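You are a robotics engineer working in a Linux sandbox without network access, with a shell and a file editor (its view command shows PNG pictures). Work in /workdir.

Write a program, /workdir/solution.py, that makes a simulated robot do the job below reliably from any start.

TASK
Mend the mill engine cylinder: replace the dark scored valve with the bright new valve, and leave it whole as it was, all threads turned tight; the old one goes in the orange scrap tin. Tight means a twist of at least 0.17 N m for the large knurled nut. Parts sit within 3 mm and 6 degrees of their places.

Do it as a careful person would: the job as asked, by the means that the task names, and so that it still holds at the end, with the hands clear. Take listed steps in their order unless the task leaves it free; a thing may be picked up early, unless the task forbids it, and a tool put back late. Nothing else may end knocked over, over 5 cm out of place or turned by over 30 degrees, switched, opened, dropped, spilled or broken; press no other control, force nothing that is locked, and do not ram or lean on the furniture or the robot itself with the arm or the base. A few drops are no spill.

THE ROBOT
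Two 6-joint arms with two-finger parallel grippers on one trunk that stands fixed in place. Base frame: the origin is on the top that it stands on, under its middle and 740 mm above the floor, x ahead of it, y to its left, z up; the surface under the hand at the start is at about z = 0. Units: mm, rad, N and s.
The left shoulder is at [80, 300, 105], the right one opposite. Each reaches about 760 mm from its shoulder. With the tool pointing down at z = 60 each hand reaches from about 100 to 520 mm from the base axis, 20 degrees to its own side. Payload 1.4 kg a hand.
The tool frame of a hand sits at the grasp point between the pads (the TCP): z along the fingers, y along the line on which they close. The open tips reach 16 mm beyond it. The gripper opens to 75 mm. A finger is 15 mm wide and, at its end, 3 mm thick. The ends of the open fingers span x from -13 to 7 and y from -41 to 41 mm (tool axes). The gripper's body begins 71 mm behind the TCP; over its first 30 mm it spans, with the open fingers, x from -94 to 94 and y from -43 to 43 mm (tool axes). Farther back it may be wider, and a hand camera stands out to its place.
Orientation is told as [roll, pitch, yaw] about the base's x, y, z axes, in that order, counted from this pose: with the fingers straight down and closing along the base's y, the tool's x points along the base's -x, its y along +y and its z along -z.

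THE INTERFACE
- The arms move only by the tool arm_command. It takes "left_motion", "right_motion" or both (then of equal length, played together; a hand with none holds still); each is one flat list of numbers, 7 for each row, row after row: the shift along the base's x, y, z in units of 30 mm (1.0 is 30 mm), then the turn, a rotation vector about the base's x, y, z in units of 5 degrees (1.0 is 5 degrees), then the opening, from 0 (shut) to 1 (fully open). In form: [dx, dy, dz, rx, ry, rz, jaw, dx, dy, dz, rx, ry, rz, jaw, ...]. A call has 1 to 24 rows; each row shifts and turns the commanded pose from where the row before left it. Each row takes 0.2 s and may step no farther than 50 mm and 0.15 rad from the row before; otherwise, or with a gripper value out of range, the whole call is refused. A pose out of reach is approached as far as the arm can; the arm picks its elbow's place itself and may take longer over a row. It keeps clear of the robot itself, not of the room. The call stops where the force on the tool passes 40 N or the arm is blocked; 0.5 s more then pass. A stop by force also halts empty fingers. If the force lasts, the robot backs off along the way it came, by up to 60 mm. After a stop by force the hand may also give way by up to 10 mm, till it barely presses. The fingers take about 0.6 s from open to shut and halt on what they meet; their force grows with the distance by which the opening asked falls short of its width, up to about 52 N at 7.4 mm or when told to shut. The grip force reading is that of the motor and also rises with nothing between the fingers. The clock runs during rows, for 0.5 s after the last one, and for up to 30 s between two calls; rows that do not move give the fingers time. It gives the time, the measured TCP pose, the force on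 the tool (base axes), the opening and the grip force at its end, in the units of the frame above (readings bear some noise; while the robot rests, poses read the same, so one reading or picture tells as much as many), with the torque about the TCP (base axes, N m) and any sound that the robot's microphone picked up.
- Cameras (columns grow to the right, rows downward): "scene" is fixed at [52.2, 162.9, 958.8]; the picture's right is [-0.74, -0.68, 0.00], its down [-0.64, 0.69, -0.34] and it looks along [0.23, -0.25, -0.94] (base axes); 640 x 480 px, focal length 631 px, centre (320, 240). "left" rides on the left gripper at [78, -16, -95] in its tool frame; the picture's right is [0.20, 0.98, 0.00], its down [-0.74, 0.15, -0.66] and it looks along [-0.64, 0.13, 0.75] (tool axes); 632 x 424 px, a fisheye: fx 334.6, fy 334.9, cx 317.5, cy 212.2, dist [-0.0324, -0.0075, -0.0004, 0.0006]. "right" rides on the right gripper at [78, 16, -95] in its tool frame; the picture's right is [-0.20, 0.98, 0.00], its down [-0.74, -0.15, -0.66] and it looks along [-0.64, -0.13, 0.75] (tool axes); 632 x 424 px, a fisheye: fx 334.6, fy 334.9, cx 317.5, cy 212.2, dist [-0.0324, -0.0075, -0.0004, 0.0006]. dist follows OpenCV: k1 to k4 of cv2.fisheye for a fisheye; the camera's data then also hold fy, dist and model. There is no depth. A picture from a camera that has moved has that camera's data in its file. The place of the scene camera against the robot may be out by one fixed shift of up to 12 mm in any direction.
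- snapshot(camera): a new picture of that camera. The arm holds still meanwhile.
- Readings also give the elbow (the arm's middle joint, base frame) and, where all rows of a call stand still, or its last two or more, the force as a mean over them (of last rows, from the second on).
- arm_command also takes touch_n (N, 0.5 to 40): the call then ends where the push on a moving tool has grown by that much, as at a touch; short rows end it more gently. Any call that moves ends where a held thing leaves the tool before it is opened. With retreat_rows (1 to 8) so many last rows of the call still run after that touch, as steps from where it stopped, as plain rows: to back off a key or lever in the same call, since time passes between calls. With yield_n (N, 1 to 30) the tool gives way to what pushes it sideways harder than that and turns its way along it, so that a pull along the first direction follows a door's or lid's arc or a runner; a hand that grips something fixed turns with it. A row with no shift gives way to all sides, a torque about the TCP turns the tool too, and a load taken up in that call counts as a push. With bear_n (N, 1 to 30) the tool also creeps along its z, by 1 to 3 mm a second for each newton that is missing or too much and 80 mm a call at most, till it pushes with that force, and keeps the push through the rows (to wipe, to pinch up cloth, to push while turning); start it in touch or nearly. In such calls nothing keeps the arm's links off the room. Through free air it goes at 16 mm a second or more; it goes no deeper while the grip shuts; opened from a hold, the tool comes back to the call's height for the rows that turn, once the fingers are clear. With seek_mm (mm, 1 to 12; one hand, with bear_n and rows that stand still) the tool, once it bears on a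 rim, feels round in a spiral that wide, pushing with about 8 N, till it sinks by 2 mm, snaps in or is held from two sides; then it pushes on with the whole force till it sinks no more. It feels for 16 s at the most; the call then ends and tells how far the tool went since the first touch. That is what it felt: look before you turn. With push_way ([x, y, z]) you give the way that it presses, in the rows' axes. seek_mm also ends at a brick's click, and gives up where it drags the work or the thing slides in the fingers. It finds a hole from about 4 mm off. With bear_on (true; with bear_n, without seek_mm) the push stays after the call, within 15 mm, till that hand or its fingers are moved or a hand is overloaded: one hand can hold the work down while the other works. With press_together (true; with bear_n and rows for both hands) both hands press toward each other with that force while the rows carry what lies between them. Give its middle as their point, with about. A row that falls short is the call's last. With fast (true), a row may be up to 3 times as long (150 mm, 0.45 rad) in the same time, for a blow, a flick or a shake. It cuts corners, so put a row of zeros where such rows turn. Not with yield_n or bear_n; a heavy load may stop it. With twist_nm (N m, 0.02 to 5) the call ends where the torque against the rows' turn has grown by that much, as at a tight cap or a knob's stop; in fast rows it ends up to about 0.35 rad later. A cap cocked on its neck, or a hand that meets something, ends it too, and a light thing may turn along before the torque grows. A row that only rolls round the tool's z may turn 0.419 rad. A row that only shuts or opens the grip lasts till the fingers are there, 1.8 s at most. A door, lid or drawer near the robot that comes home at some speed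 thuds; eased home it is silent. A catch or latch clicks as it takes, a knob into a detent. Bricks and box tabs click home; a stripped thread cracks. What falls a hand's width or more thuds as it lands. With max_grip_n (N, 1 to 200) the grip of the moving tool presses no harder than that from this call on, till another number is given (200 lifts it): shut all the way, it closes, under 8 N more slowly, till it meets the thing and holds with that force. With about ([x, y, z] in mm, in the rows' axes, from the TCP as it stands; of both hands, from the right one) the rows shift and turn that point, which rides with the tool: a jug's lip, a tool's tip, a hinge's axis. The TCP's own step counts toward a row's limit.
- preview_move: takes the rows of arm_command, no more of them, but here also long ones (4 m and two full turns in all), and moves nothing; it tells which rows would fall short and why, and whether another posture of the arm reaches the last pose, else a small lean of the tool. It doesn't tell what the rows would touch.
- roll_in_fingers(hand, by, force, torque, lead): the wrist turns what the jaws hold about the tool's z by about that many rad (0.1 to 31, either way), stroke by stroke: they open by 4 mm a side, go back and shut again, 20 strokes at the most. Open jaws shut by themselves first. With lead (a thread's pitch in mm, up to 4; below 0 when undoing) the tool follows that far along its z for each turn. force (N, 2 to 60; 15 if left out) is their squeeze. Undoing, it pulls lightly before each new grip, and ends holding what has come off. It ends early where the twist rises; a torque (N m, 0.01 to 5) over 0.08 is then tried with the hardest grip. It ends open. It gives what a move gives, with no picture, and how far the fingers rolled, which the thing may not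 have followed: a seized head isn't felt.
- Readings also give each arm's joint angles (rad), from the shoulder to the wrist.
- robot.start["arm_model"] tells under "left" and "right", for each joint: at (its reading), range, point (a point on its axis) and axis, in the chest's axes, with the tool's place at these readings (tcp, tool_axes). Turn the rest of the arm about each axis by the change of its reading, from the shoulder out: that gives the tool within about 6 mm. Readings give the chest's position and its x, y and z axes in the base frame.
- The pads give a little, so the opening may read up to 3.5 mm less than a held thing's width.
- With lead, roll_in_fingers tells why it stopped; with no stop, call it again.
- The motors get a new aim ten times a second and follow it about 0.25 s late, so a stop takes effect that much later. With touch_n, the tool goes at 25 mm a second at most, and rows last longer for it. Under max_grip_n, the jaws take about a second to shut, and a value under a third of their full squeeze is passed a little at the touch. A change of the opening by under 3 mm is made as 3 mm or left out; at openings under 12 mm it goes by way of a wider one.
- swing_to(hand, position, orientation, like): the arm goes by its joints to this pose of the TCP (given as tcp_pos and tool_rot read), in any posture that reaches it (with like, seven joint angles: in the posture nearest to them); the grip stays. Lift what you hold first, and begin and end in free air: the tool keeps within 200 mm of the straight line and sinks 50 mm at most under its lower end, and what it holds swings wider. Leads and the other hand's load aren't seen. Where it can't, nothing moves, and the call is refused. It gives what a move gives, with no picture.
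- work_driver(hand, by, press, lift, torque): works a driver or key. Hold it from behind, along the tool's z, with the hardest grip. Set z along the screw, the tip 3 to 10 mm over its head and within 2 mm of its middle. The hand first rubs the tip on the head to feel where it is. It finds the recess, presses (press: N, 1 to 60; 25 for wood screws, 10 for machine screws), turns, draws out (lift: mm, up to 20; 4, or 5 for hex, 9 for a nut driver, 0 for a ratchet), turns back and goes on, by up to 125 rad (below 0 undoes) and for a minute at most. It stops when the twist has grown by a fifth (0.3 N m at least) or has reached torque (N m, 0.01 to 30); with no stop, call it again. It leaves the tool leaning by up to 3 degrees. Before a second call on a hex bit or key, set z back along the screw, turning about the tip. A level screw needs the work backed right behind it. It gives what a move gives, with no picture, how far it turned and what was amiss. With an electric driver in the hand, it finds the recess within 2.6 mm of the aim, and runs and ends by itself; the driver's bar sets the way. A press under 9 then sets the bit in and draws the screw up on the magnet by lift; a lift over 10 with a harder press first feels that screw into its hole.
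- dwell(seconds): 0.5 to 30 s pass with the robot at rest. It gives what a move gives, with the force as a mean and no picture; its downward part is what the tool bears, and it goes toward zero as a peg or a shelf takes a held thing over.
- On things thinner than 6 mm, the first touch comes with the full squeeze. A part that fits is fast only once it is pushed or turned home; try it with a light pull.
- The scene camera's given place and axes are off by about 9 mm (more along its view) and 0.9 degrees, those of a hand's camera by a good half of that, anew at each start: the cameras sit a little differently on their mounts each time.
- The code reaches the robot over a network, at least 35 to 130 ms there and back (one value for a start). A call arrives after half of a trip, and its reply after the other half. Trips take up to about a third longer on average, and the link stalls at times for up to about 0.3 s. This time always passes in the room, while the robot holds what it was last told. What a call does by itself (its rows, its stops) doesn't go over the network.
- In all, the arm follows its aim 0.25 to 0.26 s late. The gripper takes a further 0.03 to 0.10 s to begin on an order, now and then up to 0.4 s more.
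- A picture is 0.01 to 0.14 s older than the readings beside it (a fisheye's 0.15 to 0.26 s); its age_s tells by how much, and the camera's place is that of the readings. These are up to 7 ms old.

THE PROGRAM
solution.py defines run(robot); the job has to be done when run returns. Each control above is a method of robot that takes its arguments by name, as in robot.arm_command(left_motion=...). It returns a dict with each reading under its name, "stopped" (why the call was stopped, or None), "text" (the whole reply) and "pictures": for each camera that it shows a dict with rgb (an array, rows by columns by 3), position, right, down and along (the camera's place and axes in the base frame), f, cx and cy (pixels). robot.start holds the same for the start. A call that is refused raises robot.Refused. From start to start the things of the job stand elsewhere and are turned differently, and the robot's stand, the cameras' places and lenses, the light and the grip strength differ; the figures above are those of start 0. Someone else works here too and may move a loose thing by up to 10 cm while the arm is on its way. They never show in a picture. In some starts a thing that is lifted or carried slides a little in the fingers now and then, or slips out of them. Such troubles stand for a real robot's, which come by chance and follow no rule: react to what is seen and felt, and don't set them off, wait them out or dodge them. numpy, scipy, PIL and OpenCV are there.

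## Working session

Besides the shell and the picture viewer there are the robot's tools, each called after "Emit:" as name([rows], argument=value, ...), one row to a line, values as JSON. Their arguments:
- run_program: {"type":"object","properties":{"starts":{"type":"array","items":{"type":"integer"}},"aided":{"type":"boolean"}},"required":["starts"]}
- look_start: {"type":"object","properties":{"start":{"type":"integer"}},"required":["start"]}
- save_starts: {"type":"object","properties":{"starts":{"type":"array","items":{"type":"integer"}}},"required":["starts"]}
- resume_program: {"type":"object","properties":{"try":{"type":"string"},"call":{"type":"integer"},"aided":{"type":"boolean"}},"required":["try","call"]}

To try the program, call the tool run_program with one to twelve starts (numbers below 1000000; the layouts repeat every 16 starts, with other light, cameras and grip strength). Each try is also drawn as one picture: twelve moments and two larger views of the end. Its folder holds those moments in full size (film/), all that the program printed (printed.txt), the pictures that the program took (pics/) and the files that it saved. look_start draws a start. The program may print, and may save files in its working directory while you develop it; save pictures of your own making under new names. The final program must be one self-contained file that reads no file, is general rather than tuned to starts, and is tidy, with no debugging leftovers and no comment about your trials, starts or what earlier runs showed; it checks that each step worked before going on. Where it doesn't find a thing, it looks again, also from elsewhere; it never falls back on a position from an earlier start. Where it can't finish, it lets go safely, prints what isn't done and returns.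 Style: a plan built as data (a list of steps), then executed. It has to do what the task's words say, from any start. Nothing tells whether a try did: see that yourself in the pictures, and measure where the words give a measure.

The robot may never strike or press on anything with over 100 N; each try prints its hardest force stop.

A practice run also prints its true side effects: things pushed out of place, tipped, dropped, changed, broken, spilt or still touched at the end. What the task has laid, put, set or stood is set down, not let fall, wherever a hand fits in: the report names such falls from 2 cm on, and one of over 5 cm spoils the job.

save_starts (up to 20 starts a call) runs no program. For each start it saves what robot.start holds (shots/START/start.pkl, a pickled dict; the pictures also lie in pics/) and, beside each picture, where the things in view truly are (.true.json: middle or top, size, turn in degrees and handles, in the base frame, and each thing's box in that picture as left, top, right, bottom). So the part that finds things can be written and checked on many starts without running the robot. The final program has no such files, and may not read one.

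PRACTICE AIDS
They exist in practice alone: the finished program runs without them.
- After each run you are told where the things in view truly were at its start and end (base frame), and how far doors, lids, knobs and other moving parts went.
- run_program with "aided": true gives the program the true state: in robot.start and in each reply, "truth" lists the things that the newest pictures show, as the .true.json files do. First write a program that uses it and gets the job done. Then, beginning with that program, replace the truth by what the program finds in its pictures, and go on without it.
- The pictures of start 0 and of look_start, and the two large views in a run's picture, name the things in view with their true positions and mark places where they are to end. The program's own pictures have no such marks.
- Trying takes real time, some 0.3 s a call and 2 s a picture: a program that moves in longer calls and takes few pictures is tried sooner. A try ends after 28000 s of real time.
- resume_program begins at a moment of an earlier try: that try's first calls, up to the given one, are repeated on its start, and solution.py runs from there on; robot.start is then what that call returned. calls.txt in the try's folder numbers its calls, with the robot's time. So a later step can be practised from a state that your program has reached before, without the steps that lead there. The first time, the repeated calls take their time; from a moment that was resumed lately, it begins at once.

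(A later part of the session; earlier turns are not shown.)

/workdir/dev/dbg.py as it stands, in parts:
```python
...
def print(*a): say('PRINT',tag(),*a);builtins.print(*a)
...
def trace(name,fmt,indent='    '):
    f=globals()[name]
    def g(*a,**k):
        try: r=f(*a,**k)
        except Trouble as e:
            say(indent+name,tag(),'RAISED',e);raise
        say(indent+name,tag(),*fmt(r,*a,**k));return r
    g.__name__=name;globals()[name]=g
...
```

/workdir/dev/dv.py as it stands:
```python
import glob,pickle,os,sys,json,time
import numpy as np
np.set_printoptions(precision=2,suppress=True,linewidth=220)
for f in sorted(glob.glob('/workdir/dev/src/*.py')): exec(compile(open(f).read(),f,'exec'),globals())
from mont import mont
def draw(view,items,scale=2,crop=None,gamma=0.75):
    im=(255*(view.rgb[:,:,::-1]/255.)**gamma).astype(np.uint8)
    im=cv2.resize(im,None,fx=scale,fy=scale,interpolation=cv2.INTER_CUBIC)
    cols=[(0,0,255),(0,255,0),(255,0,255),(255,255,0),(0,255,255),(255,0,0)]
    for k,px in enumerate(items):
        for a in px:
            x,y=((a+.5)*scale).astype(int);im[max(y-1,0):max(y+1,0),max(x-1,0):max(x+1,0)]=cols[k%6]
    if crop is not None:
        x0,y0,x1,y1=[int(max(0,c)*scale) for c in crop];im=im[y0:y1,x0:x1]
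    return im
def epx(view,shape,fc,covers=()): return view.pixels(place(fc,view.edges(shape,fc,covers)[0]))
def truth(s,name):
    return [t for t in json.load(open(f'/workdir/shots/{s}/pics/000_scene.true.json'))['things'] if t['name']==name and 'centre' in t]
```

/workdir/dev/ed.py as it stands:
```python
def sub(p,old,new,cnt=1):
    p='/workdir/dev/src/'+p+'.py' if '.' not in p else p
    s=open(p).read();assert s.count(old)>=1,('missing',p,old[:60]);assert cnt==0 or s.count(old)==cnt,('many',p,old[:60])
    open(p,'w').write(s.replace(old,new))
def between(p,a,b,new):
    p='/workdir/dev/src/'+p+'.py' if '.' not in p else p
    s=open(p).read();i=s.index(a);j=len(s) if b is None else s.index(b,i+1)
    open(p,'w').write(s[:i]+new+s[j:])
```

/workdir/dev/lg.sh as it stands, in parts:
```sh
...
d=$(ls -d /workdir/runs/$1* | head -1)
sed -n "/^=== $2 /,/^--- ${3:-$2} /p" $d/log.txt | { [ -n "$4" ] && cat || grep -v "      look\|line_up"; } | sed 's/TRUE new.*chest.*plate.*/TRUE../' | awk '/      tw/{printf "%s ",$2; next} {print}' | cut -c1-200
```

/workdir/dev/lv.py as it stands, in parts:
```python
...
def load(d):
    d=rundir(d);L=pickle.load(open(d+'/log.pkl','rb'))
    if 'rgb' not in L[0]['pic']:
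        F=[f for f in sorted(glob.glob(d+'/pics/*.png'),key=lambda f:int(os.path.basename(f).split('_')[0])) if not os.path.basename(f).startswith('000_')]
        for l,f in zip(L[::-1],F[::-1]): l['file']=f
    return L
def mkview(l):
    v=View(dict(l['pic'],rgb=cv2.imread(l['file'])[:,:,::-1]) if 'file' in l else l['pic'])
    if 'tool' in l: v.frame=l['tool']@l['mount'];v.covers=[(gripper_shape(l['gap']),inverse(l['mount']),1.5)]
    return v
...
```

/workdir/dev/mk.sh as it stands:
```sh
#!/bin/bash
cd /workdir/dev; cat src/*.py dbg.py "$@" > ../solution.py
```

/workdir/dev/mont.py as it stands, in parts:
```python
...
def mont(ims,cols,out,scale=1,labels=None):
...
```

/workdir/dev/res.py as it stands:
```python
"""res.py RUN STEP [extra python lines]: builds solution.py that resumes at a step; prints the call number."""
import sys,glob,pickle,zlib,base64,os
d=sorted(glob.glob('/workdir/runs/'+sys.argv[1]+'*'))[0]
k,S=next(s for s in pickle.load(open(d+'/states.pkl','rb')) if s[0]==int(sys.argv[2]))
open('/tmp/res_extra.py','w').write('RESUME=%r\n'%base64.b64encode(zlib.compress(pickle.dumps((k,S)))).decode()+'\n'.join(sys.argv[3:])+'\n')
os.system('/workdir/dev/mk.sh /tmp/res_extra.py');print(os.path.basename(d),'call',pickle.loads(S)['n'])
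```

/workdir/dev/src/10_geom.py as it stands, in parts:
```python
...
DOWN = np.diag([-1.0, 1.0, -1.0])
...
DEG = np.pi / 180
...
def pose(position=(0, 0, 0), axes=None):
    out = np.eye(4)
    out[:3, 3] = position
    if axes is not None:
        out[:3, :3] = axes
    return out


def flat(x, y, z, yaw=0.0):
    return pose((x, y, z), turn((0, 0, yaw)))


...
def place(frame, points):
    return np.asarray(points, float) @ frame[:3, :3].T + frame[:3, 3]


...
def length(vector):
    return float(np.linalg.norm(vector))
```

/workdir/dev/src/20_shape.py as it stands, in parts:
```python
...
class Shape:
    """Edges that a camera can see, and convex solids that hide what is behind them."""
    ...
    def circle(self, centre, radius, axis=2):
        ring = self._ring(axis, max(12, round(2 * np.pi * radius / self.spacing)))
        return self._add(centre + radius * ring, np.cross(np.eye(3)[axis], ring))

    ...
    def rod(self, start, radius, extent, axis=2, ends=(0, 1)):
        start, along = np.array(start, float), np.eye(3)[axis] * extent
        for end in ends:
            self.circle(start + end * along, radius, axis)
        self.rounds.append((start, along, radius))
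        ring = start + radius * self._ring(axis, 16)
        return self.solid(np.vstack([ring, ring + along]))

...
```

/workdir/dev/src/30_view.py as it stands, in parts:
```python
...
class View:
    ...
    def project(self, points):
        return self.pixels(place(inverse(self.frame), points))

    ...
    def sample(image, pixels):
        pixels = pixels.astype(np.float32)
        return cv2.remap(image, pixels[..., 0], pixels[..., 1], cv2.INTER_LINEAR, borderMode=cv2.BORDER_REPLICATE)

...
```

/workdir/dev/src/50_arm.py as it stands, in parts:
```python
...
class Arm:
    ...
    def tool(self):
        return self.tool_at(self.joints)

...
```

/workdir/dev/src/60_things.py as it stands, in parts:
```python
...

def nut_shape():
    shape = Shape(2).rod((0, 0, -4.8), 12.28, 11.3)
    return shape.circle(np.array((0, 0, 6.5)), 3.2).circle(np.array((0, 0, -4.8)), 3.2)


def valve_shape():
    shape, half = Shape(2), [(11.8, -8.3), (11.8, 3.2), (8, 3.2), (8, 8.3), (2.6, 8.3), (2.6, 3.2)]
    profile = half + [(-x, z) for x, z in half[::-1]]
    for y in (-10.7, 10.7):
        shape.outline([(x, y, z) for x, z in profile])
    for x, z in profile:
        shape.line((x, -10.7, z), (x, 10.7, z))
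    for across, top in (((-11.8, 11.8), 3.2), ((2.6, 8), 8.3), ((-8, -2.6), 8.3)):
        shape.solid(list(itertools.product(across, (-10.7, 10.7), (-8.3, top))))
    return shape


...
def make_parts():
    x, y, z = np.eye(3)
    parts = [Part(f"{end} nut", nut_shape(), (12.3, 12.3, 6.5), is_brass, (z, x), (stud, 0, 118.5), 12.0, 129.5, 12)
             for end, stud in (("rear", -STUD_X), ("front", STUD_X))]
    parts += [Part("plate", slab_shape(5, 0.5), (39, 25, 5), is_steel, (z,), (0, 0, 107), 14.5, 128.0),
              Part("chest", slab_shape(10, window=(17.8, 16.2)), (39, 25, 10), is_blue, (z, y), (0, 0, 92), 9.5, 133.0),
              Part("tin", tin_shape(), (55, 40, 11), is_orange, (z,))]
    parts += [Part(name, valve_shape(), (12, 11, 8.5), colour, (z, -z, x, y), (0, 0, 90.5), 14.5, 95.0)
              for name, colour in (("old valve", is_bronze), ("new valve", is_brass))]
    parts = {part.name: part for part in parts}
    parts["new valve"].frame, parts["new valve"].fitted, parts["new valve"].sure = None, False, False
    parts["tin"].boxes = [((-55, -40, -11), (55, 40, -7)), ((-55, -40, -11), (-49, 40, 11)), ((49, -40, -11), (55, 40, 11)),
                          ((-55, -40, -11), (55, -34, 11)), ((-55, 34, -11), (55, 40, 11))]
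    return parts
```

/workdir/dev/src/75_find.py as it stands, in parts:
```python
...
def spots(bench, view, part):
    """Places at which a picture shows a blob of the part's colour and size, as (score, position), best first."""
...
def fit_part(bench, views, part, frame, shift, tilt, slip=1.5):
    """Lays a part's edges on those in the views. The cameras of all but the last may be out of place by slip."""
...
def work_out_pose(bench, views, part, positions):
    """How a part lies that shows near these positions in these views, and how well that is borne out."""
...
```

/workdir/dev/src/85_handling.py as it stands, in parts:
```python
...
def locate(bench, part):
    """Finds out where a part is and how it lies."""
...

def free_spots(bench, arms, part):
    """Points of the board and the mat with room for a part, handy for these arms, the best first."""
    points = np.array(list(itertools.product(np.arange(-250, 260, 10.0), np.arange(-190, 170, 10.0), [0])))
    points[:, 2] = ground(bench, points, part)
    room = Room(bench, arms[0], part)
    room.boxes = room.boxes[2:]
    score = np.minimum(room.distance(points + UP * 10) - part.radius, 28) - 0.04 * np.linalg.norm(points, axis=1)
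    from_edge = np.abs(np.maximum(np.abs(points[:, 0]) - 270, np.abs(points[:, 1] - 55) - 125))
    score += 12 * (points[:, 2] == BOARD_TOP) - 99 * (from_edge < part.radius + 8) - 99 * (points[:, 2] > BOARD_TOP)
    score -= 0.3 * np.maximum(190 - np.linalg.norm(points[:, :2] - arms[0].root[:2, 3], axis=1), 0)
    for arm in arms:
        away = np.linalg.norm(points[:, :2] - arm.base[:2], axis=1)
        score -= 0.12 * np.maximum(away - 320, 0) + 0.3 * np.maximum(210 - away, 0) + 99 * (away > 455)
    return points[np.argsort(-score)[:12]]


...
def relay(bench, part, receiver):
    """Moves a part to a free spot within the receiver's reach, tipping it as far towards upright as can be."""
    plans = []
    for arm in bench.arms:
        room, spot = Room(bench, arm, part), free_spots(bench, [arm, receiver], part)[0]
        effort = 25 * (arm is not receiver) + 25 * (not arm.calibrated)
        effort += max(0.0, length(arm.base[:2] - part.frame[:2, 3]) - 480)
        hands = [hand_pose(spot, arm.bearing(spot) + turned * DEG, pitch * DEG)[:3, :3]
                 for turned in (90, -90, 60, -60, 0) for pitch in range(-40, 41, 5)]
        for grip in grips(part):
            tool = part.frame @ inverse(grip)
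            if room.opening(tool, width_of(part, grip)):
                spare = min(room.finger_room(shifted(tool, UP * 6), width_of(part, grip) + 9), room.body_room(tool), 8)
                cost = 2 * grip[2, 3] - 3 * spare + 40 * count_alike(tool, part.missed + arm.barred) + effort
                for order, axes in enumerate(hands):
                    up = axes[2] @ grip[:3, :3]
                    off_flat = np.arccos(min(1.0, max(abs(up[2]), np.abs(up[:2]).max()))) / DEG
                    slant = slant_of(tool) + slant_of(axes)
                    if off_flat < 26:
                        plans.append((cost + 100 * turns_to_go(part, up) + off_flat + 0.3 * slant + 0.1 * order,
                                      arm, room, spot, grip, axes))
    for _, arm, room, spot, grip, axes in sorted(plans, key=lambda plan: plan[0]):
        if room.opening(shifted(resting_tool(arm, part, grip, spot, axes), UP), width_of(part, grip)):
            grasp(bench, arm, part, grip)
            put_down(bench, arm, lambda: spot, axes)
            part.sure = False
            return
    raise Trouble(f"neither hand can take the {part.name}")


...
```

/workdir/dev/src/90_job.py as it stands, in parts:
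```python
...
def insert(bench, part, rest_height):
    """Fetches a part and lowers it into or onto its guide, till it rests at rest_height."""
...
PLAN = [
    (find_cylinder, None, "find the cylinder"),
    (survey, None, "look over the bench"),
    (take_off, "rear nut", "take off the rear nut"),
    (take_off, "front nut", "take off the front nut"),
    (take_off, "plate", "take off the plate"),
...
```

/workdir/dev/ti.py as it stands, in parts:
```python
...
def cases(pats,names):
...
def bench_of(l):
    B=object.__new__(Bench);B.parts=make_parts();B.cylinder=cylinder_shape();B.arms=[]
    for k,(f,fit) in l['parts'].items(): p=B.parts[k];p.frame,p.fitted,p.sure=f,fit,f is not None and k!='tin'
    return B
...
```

```bash
cd /workdir/dev; grep -v "      look\|line_up" ../runs/016_start62/log.txt | sed 's/TRUE new.*chest.*plate.*/TRUE../; s/ nut\[29,0,118\]\/0\/0//' | awk '/      tw/{printf "%s ",$2; next} {print}' | cut -c1-170 | grep -v "close_on\|let_go\|  watch"; python - <<'E'
import sys;sys.path.insert(0,'/workdir/dev')
from lv import *
L=load('016');print([l['n'] for l in L])
for l in L[-1:]: print([t for t in l['truth'] if 'nut' in t['name']])
E
```

```text
=== 4 flip rear nut #158 t=227 real 89
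  grasp #170 t=247 rear nut l p[-121.9   -0.1   80. ] z[-0.1  0.3] yaw137 F[ 1. -1. -0.] Tz-0.01 gap12.6/58 TRUE nut[-121,-1,69]/137/90
    touch_down #175 t=253 0.8 l p[-120.8    0.3   36.1] z[ 0. -0.] yaw137 F[1. 1. 5.] Tz0.01 gap12.6/58 [-120.    -0.3   25.1]/-45.3/90.0 TRUE nut[-120,0,24]/137/90
  put_down #177 t=256 l p[-120.8   -0.7   80.7] z[ 0.1 -0.2] yaw137 F[-0.  1. -1.] Tz-0.02 gap26.8/0 TRUE chest[0,0,92]/0/0 plate[0,0,107]/0/0 nut[-118,-2,25]/137/90 cyl[
  relay #177 t=256 rear nut TRUE nut[-118,-2,25]/137/90
    work_out_pose #182 t=265 2 [-118.8   -1.9   24.2]/48.3/89.1 0.70 sup 60
    work_out_pose #182 t=265 2 [-117.9   -1.8   17.8]/-35.4/90.0 0.33 sup 3
  inspect #182 t=265 rear nut [-120.    -0.3   18.5] left [-118.8   -1.9   24.3]/-131.7/90.0 TRUE nut[-118,-2,25]/137/90
--- 4 True #182 t=265 cyl [311.  117.6] -90.8 off [ 21   5 -22 -74  22  43   0   0   0   0   0   0] TRUE chest[0,0,92]/0/0 plate[0,0,107]/0/0 nut[-118,-2,25]/137/90 cyl[0
=== 5 screw_on rear nut #182 t=265 real 143
  grasp #194 t=286 rear nut l p[-124.7   -9.8   77.2] z[24.7 27.4] yaw48 F[ 0. -1. -1.] Tz-0.01 gap23.4/58 TRUE nut[-119,-4,68]/137/90
    touch_down #199 t=298 2.3 l p[-128.2    2.5   32.2] z[35.8 -8.2] yaw167 F[0. 0. 6.] Tz-0.08 gap23.4/58 [-120.2    0.6   22.8]/-12.7/10.1 TRUE nut[-119,1,22]/-159/10
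  put_down #201 t=301 l p[-127.6    1.1   76.2] z[35.8 -8. ] yaw167 F[ 0.  0. -2.] Tz0.00 gap37.4/0 TRUE chest[0,0,92]/0/0 plate[0,0,107]/0/0 nut[-121,1,19]/-159/0 cyl[0,
  relay #201 t=301 rear nut TRUE nut[-121,1,19]/-159/0
    work_out_pose #206 t=311 2 [-121.4    1.1   18.4]/0.0/0.1 0.86 sup 93
    work_out_pose #206 t=311 2 [-120.4    2.8   15.3]/6.0/179.9 0.28 sup -2
  inspect #206 t=311 rear nut [-120.2    0.6   18.5] left [-121.4    1.1   18.5]/0.0/0.0 TRUE nut[-121,1,19]/-159/0
  grasp #219 t=330 rear nut l p[-122.     0.5   73.6] z[-0.3 -0.3] yaw90 F[-1.  0. -1.] Tz0.00 gap23.6/58 TRUE nut[-122,1,62]/-159/0
    touch_down #231 t=345 -0.2 l p[-28.3  -0.2 136.7] z[-0.  -0.2] yaw165 F[1. 0. 6.] Tz0.03 gap23.6/58 [-29.8  -0.  124.4]/74.5/0.3 TRUE nut[-29,0,124]/-85/0
    touch_down #233 t=346 0.2 l p[-28.4  -0.4 137. ] z[0.  0.1] yaw165 F[ 1. -1.  5.] Tz-0.01 gap23.6/58 [-29.8  -0.2 124.7]/74.6/0.3 TRUE nut[-29,0,124]/-85/0
  insert #234 t=348 rear nut TRUE nut[-29,0,124]/-85/0
    stroke #239 t=355 True l p[-27.9  -0.2 130.6] z[ 0.1 -0.3] yaw-47 F[ 3. -1.  2.] Tz0.04 gap24.0/22 TRUE nut[-29,0,124]/58/0
    stroke #246 t=366 True l p[-28.5   0.9 129.8] z[ 0.1 -0.3] yaw-47 F[ 3. -0.  1.] Tz0.03 gap24.0/21 TRUE nut[-29,0,123]/-160/0
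    stroke #259 t=380 True l p[-28.6  -0.5 130.7] z[ 0.  -0.2] yaw-47 F[-0.  0.  0.] Tz0.02 gap23.8/22 TRUE nut[-29,0,123]/-16/0
    stroke #266 t=392 True l p[-29.    0.1 130.3] z[-0.2 -0.3] yaw-47 F[-0.  0.  0.] Tz0.03 gap23.8/22 TRUE nut[-29,0,122]/126/0
    stroke #274 t=403 True l p[-28.4   0.  130.8] z[ 0.1 -0.4] yaw-47 F[ 0. -0.  2.] Tz0.07 gap24.0/22 TRUE nut[-29,0,121]/-92/0
    stroke #283 t=416 True l p[-26.7  -0.8 131. ] z[ 0.4 -0.3] yaw-47 F[ 2. -1.  3.] Tz0.02 gap23.8/22 TRUE nut[-29,0,121]/53/0
    stroke #290 t=426 True l p[-27.   -0.9 130. ] z[ 0.5 -0.7] yaw-47 F[-0.  1.  0.] Tz0.02 gap23.6/22 TRUE nut[-29,0,120]/-165/0
    stroke #299 t=437 True l p[-28.7   0.8 131.1] z[ 0.1 -0. ] yaw-47 F[3. 0. 2.] Tz0.03 gap23.8/22 TRUE nut[-29,0,120]/-22/0
    stroke #306 t=447 True l p[-26.9  -0.4 130. ] z[ 0.4 -0.3] yaw-47 F[ 1. -1.  1.] Tz0.08 gap23.6/21 TRUE nut[-29,0,119]/120/0
   !#314 stopped in row 10 (left hand): the torque grew by the amount asked; the commanded pose is now the measured one ['stopped in row 10 (left hand): the torque grew b
    stroke #314 t=458 False l p[-26.    2.1 131.1] z[0.7 0.2] yaw-46 F[ 0.  0. -0.] Tz-0.07 gap23.8/22 TRUE nut[-29,0,118]/-98/0
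0.08 0.20 0.19 0.22 0.25 0.25 0.22 0.23 0.21 0.29 0.28 0.28 0.25 0.28 0.34 0.32 0.37 0.38     pull_tight #342 t=482 True l p[-30.    1.2 131.4] z[ 0.6 -0.3] yaw71 F[-1.  
--- 5 True #344 t=484 cyl [311.6 119.4] -90.4 off [ 15   4 -21 -73  22  40   0   0   0   0   0   0] TRUE..
STOP
[161, 163, 165, 170, 172, 180, 182, 185, 187, 189, 194, 197, 204, 206, 209, 211, 213, 219, 221, 223, 227, 232, 237, 242, 249, 254, 262, 269, 272, 277, 286, 293, 302, 304, 309, 317, 344]
[{'name': 'large knurled nut', 'centre': [290.0, 154.0, 118.0], 'size': [25.0, 25.0, 13.0], 'yaw': 150.0, 'tilt': 0, 'foot_top_z': [112.0, 125.0]}, {'name': 'large knurled nut', 'centre': [290.0, 96.0, 118.0], 'size': [25.0, 25.0, 13.0], 'yaw': -90.0, 'tilt': 0, 'foot_top_z': [112.0, 125.0]}]
```

```bash
cd /workdir/dev; cat > /tmp/e.py <<'E'
import sys;sys.path.insert(0,'/workdir/dev')
from ed import *
sub('85_handling','def free_spots(bench, arms, part):','def free_spots(bench, arms, part, margin=28):')
sub('85_handling','- part.radius, 28) -','- part.radius, margin) -')
sub('85_handling','free_spots(bench, [arm, receiver], part)[0]','free_spots(bench, [arm, receiver], part, 65)[0]')
sub('85_handling','''                    if off_flat < 26:
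                        plans.append((cost + 100 * turns_to_go(part, up) + off_flat + 0.3 * slant + 0.1 * order,
                                      arm, room, spot, grip, axes))''','''                    idle = np.trace(axes.T @ tool[:3, :3]) > 2 and length(spot[:2] - part.frame[:2, 3]) < 40
                    if off_flat < 26 and not idle:
                        plans.append((cost + 100 * turns_to_go(part, up) + off_flat + 0.3 * slant + 0.1 * order,
                                      arm, room, spot, grip, axes))''')
E
python /tmp/e.py; cat > /tmp/flip.py <<'E'

def flip(bench,nut):
    global turns_to_go
    arm=bench.main;old=turns_to_go
    turns_to_go=lambda part,up:0 if -up[2]>np.abs(up[:2]).max() else 3
    for _ in range(3):
        relay(bench,nut,arm);z=nut.frame[2,2];locate(bench,nut)
        if abs(z)>.9: break
    turns_to_go=old
PLAN[4]=(flip,'rear nut','');PLAN[5]=(screw_on,'rear nut','');STOP_AFTER=5;TMAX=420
E
python res.py 015_start62 4 "$(cat /tmp/flip.py)"
```

```text
015_start62 call 158
```

Emit:
resume_program(try="015_start62", call=158, aided=true)

```text
start 62: the program ran to its end; ended at 649 s after 299 calls; force stops 0; side effects: lv nut0 is still touched; picture: runs/017_start62/film.png
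truly, at the start (base frame, mm): bright new valve middle [228.0, -97.0, 21.0], turned 62.0 degrees; blue valve chest middle [290.0, 125.0, 92.0], turned -90.0 degrees; bright chest plate middle [290.0, 125.0, 107.0], turned -90.0 degrees; large knurled nut middle [290.0, 154.0, 118.0], turned -90.0 degrees; large knurled nut middle [290.0, 96.0, 118.0], turned -90.0 degrees; orange scrap tin top [356.0, -26.0, 16.0], turned -3.0 degrees; valve repair board middle [345.0, 125.0, 6.0], turned -90.0 degrees; blue mill cylinder middle [290.0, 125.0, 68.0], turned -90.0 degrees; valve leaflet middle [610.0, 139.0, 133.0], turned -88.0 degrees; orange scrap tin middle [356.0, -26.0, 23.0], turned -3.0 degrees; yellow duster middle [329.0, 606.0, 13.0], its own corners [[216.0, 530.0, 1.0], [433.0, 536.0, 1.0], [429.0, 691.0, 1.0], [228.0, 690.0, 1.0]], 40% lying open
truly, at the end (base frame, mm): blue valve chest middle [290.0, 125.0, 92.0], turned -90.0 degrees; bright chest plate middle [290.0, 125.0, 107.0], turned -90.0 degrees; large knurled nut middle [291.0, 154.0, 119.0], turned 31.0 degrees; large knurled nut middle [290.0, 96.0, 118.0], turned -90.0 degrees; orange scrap tin top [356.0, -26.0, 16.0], turned -3.0 degrees; blue mill cylinder middle [290.0, 125.0, 68.0], turned -90.0 degrees; valve repair board middle [345.0, 125.0, 6.0], turned -90.0 degrees; orange scrap tin middle [356.0, -26.0, 23.0], turned -3.0 degrees; valve leaflet middle [610.0, 139.0, 133.0], turned -88.0 degrees
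screw_on: the rear nut does not come tight
```

```bash
cd /workdir/dev; grep -v "      look\|line_up" ../runs/017_start62/log.txt | sed 's/TRUE.*chest.*plate.*/TRUE../; s/ nut\[29,0,118\]\/0\/0//' | awk '/      tw/{printf "%s ",$2; next} {print}' | cut -c1-170 | grep -v "close_on\|let_go\|  watch" | head -50
```

```text
=== 4 flip rear nut #158 t=227 real 1
  grasp #171 t=249 rear nut l p[-121.    -0.5   81.5] z[-0.  -0.2] yaw136 F[-1. -1. -1.] Tz0.01 gap12.6/58 TRUE nut[-121,0,69]/136/90
    touch_down #177 t=260 1.1 l p[-160.1    0.4   37. ] z[-0.1 -0.2] yaw-4 F[0. 0. 7.] Tz-0.02 gap12.6/58 [-160.2    0.2   25.4]/-126.6/90.1 TRUE nut[-159,0,24]/-4/90
  put_down #179 t=264 l p[-160.4   -0.9   82.6] z[-0.1 -0.6] yaw-4 F[-1.  0. -1.] Tz0.02 gap26.6/0 TRUE..
  relay #179 t=264 rear nut TRUE nut[-161,0,25]/-4/90
    work_out_pose #184 t=272 2 [-162.     0.4   23.9]/-94.4/89.9 0.63 sup 52
    work_out_pose #184 t=272 2 [-159.3    0.7   24.6]/-3.1/103.0 0.32 sup 3
  inspect #184 t=272 rear nut [-160.2    0.2   18.5] left [-162.     0.4   24.3]/85.6/90.0 TRUE nut[-161,0,25]/-4/90
  grasp #195 t=295 rear nut l p[-161.9   -9.6   77.6] z[ 2.9 36.8] yaw85 F[ 1. -1. -2.] Tz0.03 gap23.4/58 TRUE nut[-161,-3,68]/-4/90
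    touch_down #199 t=304 1.6 l p[-169.7    0.6   30.7] z[36.4 -2.7] yaw176 F[-2.  2.  8.] Tz0.17 gap23.4/58 [-160.9   -0.2   22. ]/-4.5/169.9 TRUE nut[-161,1,22]/141/170
  put_down #201 t=306 l p[-170.4   -2.2   75.2] z[36.6 -2.9] yaw176 F[-0.  0.  0.] Tz0.01 gap37.4/0 TRUE..
  relay #201 t=306 rear nut TRUE nut[-161,1,19]/141/180
    work_out_pose #206 t=316 2 [-161.6    0.4   17.2]/15.1/0.9 0.80 sup 63
    work_out_pose #206 t=316 2 [-161.5    1.2   16. ]/-93.3/117.2 0.35 sup 4
  inspect #206 t=316 rear nut [-160.9   -0.2   18.5] left [-161.6    0.4   18.5]/135.1/0.0 TRUE nut[-161,1,19]/141/180
--- 4 True #206 t=316 cyl [310.7 119.1] -90.6 off [ 17   1 -17 -75  22  43   0   0   0   0   0   0] TRUE..
=== 5 screw_on rear nut #206 t=316 real 116
  grasp #216 t=331 rear nut l p[-161.4    0.2   72. ] z[ 0.  -0.2] yaw75 F[-0.  0. -2.] Tz-0.01 gap23.6/58 TRUE nut[-161,1,62]/141/180
    touch_down #227 t=345 2.5 l p[-27.7  -0.  139.8] z[0.3 0. ] yaw165 F[0. 1. 5.] Tz0.00 gap23.6/58 [-29.    0.3 127. ]/-134.7/0.1 TRUE nut[-28,0,129]/-129/180
    touch_down #230 t=348 -6.1 l p[-27.8  -0.7 131.1] z[ 0.2 -0.3] yaw165 F[ 0. -1.  1.] Tz0.00 gap23.6/58 [-29.1  -0.5 118.4]/-134.8/0.3 TRUE nut[-29,0,120]/-129/180
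  insert #231 t=349 rear nut TRUE nut[-29,0,119]/-129/180
    stroke #237 t=356 True l p[-26.9  -1.1 131.4] z[ 0.6 -0.2] yaw-47 F[ 1. -1.  2.] Tz0.01 gap23.6/22 TRUE nut[-29,0,119]/13/179
    stroke #247 t=368 True l p[-28.2   0.3 131.3] z[ 0.  -0.3] yaw-47 F[-0. -0.  1.] Tz0.00 gap23.8/22 TRUE nut[-29,0,119]/155/180
    stroke #256 t=378 True l p[-28.2   0.1 130.4] z[ 0.3 -0.3] yaw-47 F[ 0. -1.  2.] Tz0.02 gap23.8/22 TRUE nut[-29,0,119]/-63/179
    stroke #266 t=390 True l p[-28.3   0.4 132.5] z[ 0.2 -0.1] yaw-47 F[ 1. -0.  1.] Tz0.02 gap23.8/22 TRUE nut[-29,0,119]/79/179
    stroke #274 t=400 True l p[-27.5  -0.1 130.7] z[-0.  -0.2] yaw-47 F[ 1. -1.  1.] Tz0.00 gap24.0/22 TRUE nut[-28,0,120]/-140/179
    stroke #285 t=412 True l p[-28.9   0.1 131.4] z[ 0.  -0.4] yaw-47 F[ 1. -1.  1.] Tz0.01 gap23.8/21 TRUE nut[-28,0,119]/6/179
    stroke #294 t=424 True l p[-27.8  -0.1 131.4] z[ 0.2 -0.7] yaw-47 F[ 1. -1. -0.] Tz0.01 gap23.8/22 TRUE nut[-29,0,120]/149/179
    stroke #300 t=433 True l p[-28.2   0.5 131.7] z[ 0.2 -0.5] yaw-47 F[ 0.  0. -0.] Tz0.02 gap23.8/22 TRUE nut[-29,0,119]/-69/179
    stroke #308 t=444 True l p[-27.8  -0.  130.2] z[ 0.  -0.7] yaw-47 F[0. 0. 2.] Tz0.04 gap23.6/21 TRUE nut[-29,0,119]/74/179
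    stroke #313 t=452 True l p[-28.9   0.6 131. ] z[-0.2 -0.2] yaw-47 F[1. 0. 2.] Tz0.03 gap23.8/21 TRUE nut[-29,0,119]/-145/180
    stroke #320 t=462 True l p[-28.7   1.2 131.1] z[ 0. -0.] yaw-47 F[0. 1. 1.] Tz0.02 gap24.0/21 TRUE nut[-29,0,119]/-1/180
    stroke #332 t=476 True l p[-28.2  -0.4 131.2] z[ 0.5 -0.7] yaw-47 F[-0.  1.  2.] Tz0.04 gap23.8/21 TRUE nut[-29,0,119]/143/180
    stroke #340 t=486 True l p[-28.1   0.8 131.3] z[ 0.1 -0.5] yaw-47 F[ 1. -1.  1.] Tz0.05 gap23.8/22 TRUE nut[-29,0,119]/-75/179
    stroke #349 t=498 True l p[-28.2  -0.3 130.4] z[ 0.4 -0.7] yaw-47 F[ 0.  0. -0.] Tz0.04 gap23.8/22 TRUE nut[-29,0,119]/68/179
    stroke #358 t=508 True l p[-28.4   0.1 130.2] z[ 0.  -0.4] yaw-47 F[ 1. -1.  1.] Tz0.05 gap23.8/21 TRUE nut[-29,0,119]/-149/179
    stroke #365 t=519 True l p[-28.6   0.6 131.3] z[ 0.1 -0. ] yaw-47 F[1. 0. 1.] Tz0.04 gap23.8/22 TRUE nut[-29,0,119]/-7/180
    stroke #374 t=530 True l p[-29.4   0.6 131.3] z[ 0.  -0.2] yaw-47 F[1. 0. 3.] Tz0.03 gap24.0/20 TRUE nut[-29,1,119]/134/180
    stroke #383 t=542 True l p[-27.9   0.9 129.9] z[ 0.4 -0.4] yaw-47 F[-0.  0.  1.] Tz0.03 gap23.8/22 TRUE nut[-29,0,119]/-82/180
    stroke #390 t=552 True l p[-29.9   0.5 130.7] z[ 0.1 -0.4] yaw-47 F[ 2. -0.  2.] Tz0.03 gap23.6/22 TRUE nut[-29,0,119]/60/180
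    stroke #399 t=564 True l p[-29.2   0.5 130.5] z[ 0.1 -0.4] yaw-47 F[0. 0. 3.] Tz0.08 gap23.8/22 TRUE nut[-29,0,119]/-157/179
PRINT #399 t=564 screw_on: the rear nut does not come tight
    stroke #410 t=584 True l p[-29.8   0.3 130.7] z[ 0.1 -0.5] yaw-47 F[0. 1. 2.] Tz0.01 gap23.6/21 TRUE nut[-29,0,119]/-15/180
    stroke #419 t=596 True l p[-27.5  -0.5 130.2] z[ 0.4 -0.5] yaw-47 F[ 1. -1.  2.] Tz0.04 gap23.8/21 TRUE nut[-29,1,119]/127/179
    stroke #427 t=607 True l p[-28.3  -0.4 130.9] z[ 0.7 -0.5] yaw-48 F[ 1. -0.  2.] Tz0.03 gap24.0/20 TRUE nut[-29,1,119]/-90/180
    stroke #433 t=616 True l p[-27.7   0.5 131. ] z[ 0.7 -0.2] yaw-48 F[ 0. -1.  4.] Tz0.02 gap23.8/23 TRUE nut[-29,0,119]/53/180
    stroke #440 t=626 True l p[-25.6   0.5 131.9] z[ 0.8 -0. ] yaw-47 F[ 3. -3.  2.] Tz0.04 gap23.6/21 TRUE nut[-28,0,119]/-166/179
    stroke #448 t=637 True l p[-28.3  -1.1 130.5] z[ 0.2 -0.5] yaw-48 F[0. 2. 1.] Tz0.03 gap23.8/23 TRUE nut[-29,0,119]/-22/180
    stroke #457 t=648 True l p[-28.7  -0.9 131.6] z[-0.2 -0.2] yaw-47 F[-1.  1.  1.] Tz0.02 gap23.8/21 TRUE nut[-29,1,119]/121/179
STOP
```

```bash
cd /workdir/dev; cat > /tmp/v.py <<'E'
import sys;sys.path.insert(0,'/workdir/dev')
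from lv import *
ims=[];lab=[]
for d,ns in (('017',(182,184,204,206,211,213,218,220)),('015',(131,133,156,158))):
    L=load(d);S=[min(L,key=lambda l:abs(l['n']-n)) for n in ns]
    for l in S:
        v=mkview(l);c=(l['tool']@l['grip'] if l['held'] else l['parts']['rear nut'][0])[:3,3];p=np.clip(v.project(c),0,(631,423)).round().astype(int)
        im=cv2.copyMakeBorder(v.rgb,80,80,80,80,cv2.BORDER_CONSTANT)[p[1]+35:p[1]+125,p[0]+35:p[0]+125]
        im=(255*(im/255.)**.75).astype(np.uint8)
        ims.append(cv2.resize(im[:,:,::-1],None,fx=4,fy=4,interpolation=cv2.INTER_CUBIC));lab.append(d[-2:]+' %d'%l['n'])
mont(ims,4,'/tmp/a.png',1,lab)
E
python /tmp/v.py && echo ok
```

```text
ok
```

View /tmp/a.png

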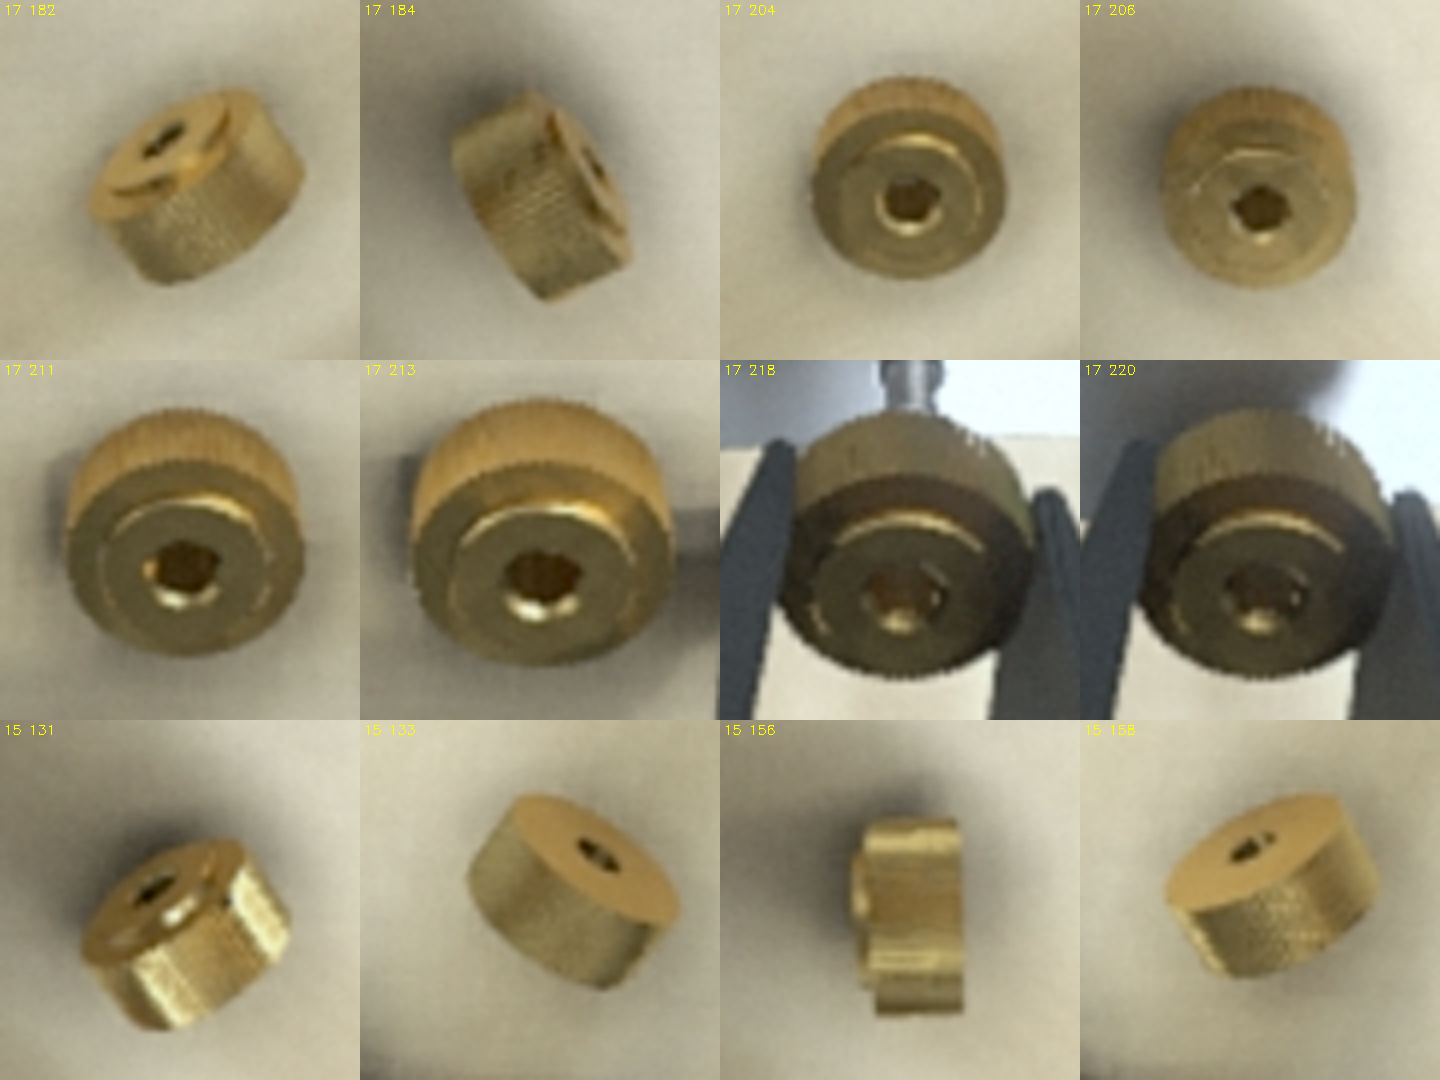

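```bash
cd /workdir/dev; cat > /tmp/e.py <<'E'
import sys;sys.path.insert(0,'/workdir/dev')
from ed import *
between('60_things','def nut_shape','def valve_shape','''def nut_shape():
    shape = Shape(2).rod((0, 0, -4.8), 12.28, 11.3).rod((0, 0, -6.5), 8.6, 1.7, ends=(0,))
    return shape.circle(np.array((0, 0, 6.5)), 3.2).circle(np.array((0, 0, -6.5)), 3.2)


''')
sub('60_things','is_brass, (z, x),','is_brass, (z, -z, x),')
E
python /tmp/e.py; cat > /tmp/tn.py <<'E'
import sys;sys.path.insert(0,'/workdir/dev')
from ti import *
seen=set()
for d,n,name,S,line in cases(['014','015','016','017'],['nut']):
    B=bench_of(S[-1]);p=B.parts[name];V=[mkview(l) for l in S]
    P=[min((s[1] for s in spots(B,v,p)),key=lambda s:length(s-S[-1]['tool'][:3,3]*(1,1,0)),default=np.zeros(3)) for v in V]
    r=work_out_pose(B,V,p,P);out=[]
    for f in (r[0],r[0]@pose(axes=DOWN)):
        f2,fit=fit_part(B,V,p,f,2,0.7);out.append('%s %.2f %.0f'%(f2[:3,2].round(1),fit.agree,(fit.agree-.3)*fit.count))
    print(d[-11:],n,'%.2f %.0f'%r[1:],r[0][:3,2].round(1),'|',*out,line.split('TRUE')[-1][:26])
E
OMP_NUM_THREADS=1 python /tmp/tn.py
```

```text
014_start64 663 0.86 93 [0. 0. 1.] | [0. 0. 1.] 0.86 93 [-0.  0. -1.] 0.58 62  nut[-29,0,118]/-14/0 nut[
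014_start74 221 0.82 87 [ 0. -0.  1.] | [ 0. -0.  1.] 0.81 87 [-0.  0. -1.] 0.55 57  nut[-119,-2,19]/-66/0 nut
015_start62 133 0.79 95 [-1.   0.2 -0. ] | [-1.   0.2 -0. ] 0.79 95 [ 1.  -0.2 -0. ] 0.68 75  nut[-120,3,25]/77/90 nut[
015_start62 158 0.72 69 [-0.7 -0.7  0. ] | [-0.7 -0.7  0. ] 0.72 67 [ 0.7  0.7 -0. ] 0.51 39  nut[-121,0,25]/137/90 nut
015_start62 182 0.86 94 [0. 0. 1.] | [ 0. -0.  1.] 0.86 94 [-0.  0. -1.] 0.59 64  nut[-122,1,19]/-150/0 nut
016_start62 182 0.69 65 [-0.7 -0.7  0. ] | [-0.7 -0.7  0. ] 0.69 64 [ 0.7  0.7 -0. ] 0.51 39  nut[-118,-2,25]/137/90 nu
016_start62 206 0.86 93 [ 0. -0.  1.] | [ 0. -0.  1.] 0.86 94 [-0.  0. -1.] 0.60 68  nut[-121,1,19]/-159/0 nut
017_start62 184 0.68 77 [ 0.1  1.  -0. ] | [ 0.1  1.  -0. ] 0.68 78 [-0.1 -1.   0. ] 0.64 60  nut[-161,0,25]/-4/90 nut[
017_start62 206 0.79 61 [-0.  0.  1.] | [-0.  0.  1.] 0.79 61 [-0. -0. -1.] 0.62 58  nut[-161,1,19]/141/180 nu
```

```bash
cd /workdir/dev; cat > /tmp/tn2.py <<'E'
import sys;sys.path.insert(0,'/workdir/dev')
from ti import *
def ring(view,frame):
    r,a=np.meshgrid(np.arange(5.5,10.6,0.5),np.arange(36)*10*DEG)
    pts=np.stack([r*np.cos(a),r*np.sin(a),np.full_like(r,6.5)],-1)
    g=view.sample(view.grey,view.project(place(frame,pts)))
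    d=np.abs(g[:,4:]+g[:,:-4]-2*g[:,2:-2]).max(axis=1)
    return np.percentile(d,[50,70,85])
for pat in ('013','014','017'):
  R=[]
  for d in sorted(glob.glob('/workdir/runs/'+pat+'*')):
    L=load(d);by={l['n']:l for l in L}
    for line in open(d+'/log.txt'):
        m=re.match(r'    watch #(\d+) t=\d+ (\w+) nut \[([^\]]*)\]/(\S+)/(\S+)',line)
        if m and float(m[5])<4:
            l=by[int(m[1])];f=flat(*map(float,m[3].split()));
            if f[2,3]<50 and l['tool'][2,3]>60: R.append([*ring(mkview(l),f),int(d[-2:]),l['n']])
  R=np.array(R);print(pat,len(R));print(np.percentile(R[:,:3],[0,50,90,100],axis=0).round(3).tolist());print(R[np.argsort(-R[:,0])[:3]].round(3).tolist())
for d,n,name,S,line in cases(['017'],['nut']):
    if n==206: print([ring(mkview(l),flat(-161.6,.4,17.2)).round(3).tolist() for l in S])
E
OMP_NUM_THREADS=1 python /tmp/tn2.py
```

```text
013 37
[[0.014, 0.016, 0.021], [0.028, 0.032, 0.036], [0.035, 0.043, 0.05], [0.039, 0.047, 0.055]]
[[0.039, 0.046, 0.055, 55.0, 221.0], [0.036, 0.043, 0.052, 53.0, 225.0], [0.035, 0.043, 0.048, 55.0, 1236.0]]
014 22
[[0.012, 0.014, 0.017], [0.019, 0.023, 0.028], [0.036, 0.04, 0.048], [0.04, 0.053, 0.058]]
[[0.04, 0.053, 0.058, 75.0, 108.0], [0.036, 0.04, 0.048, 75.0, 535.0], [0.036, 0.04, 0.046, 75.0, 200.0]]
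017 1
[[0.199, 0.289, 0.373], [0.199, 0.289, 0.373], [0.199, 0.289, 0.373], [0.199, 0.289, 0.373]]
[[0.199, 0.289, 0.373, 62.0, 209.0]]
[[0.124, 0.219, 0.37], [0.09, 0.125, 0.247]]
```

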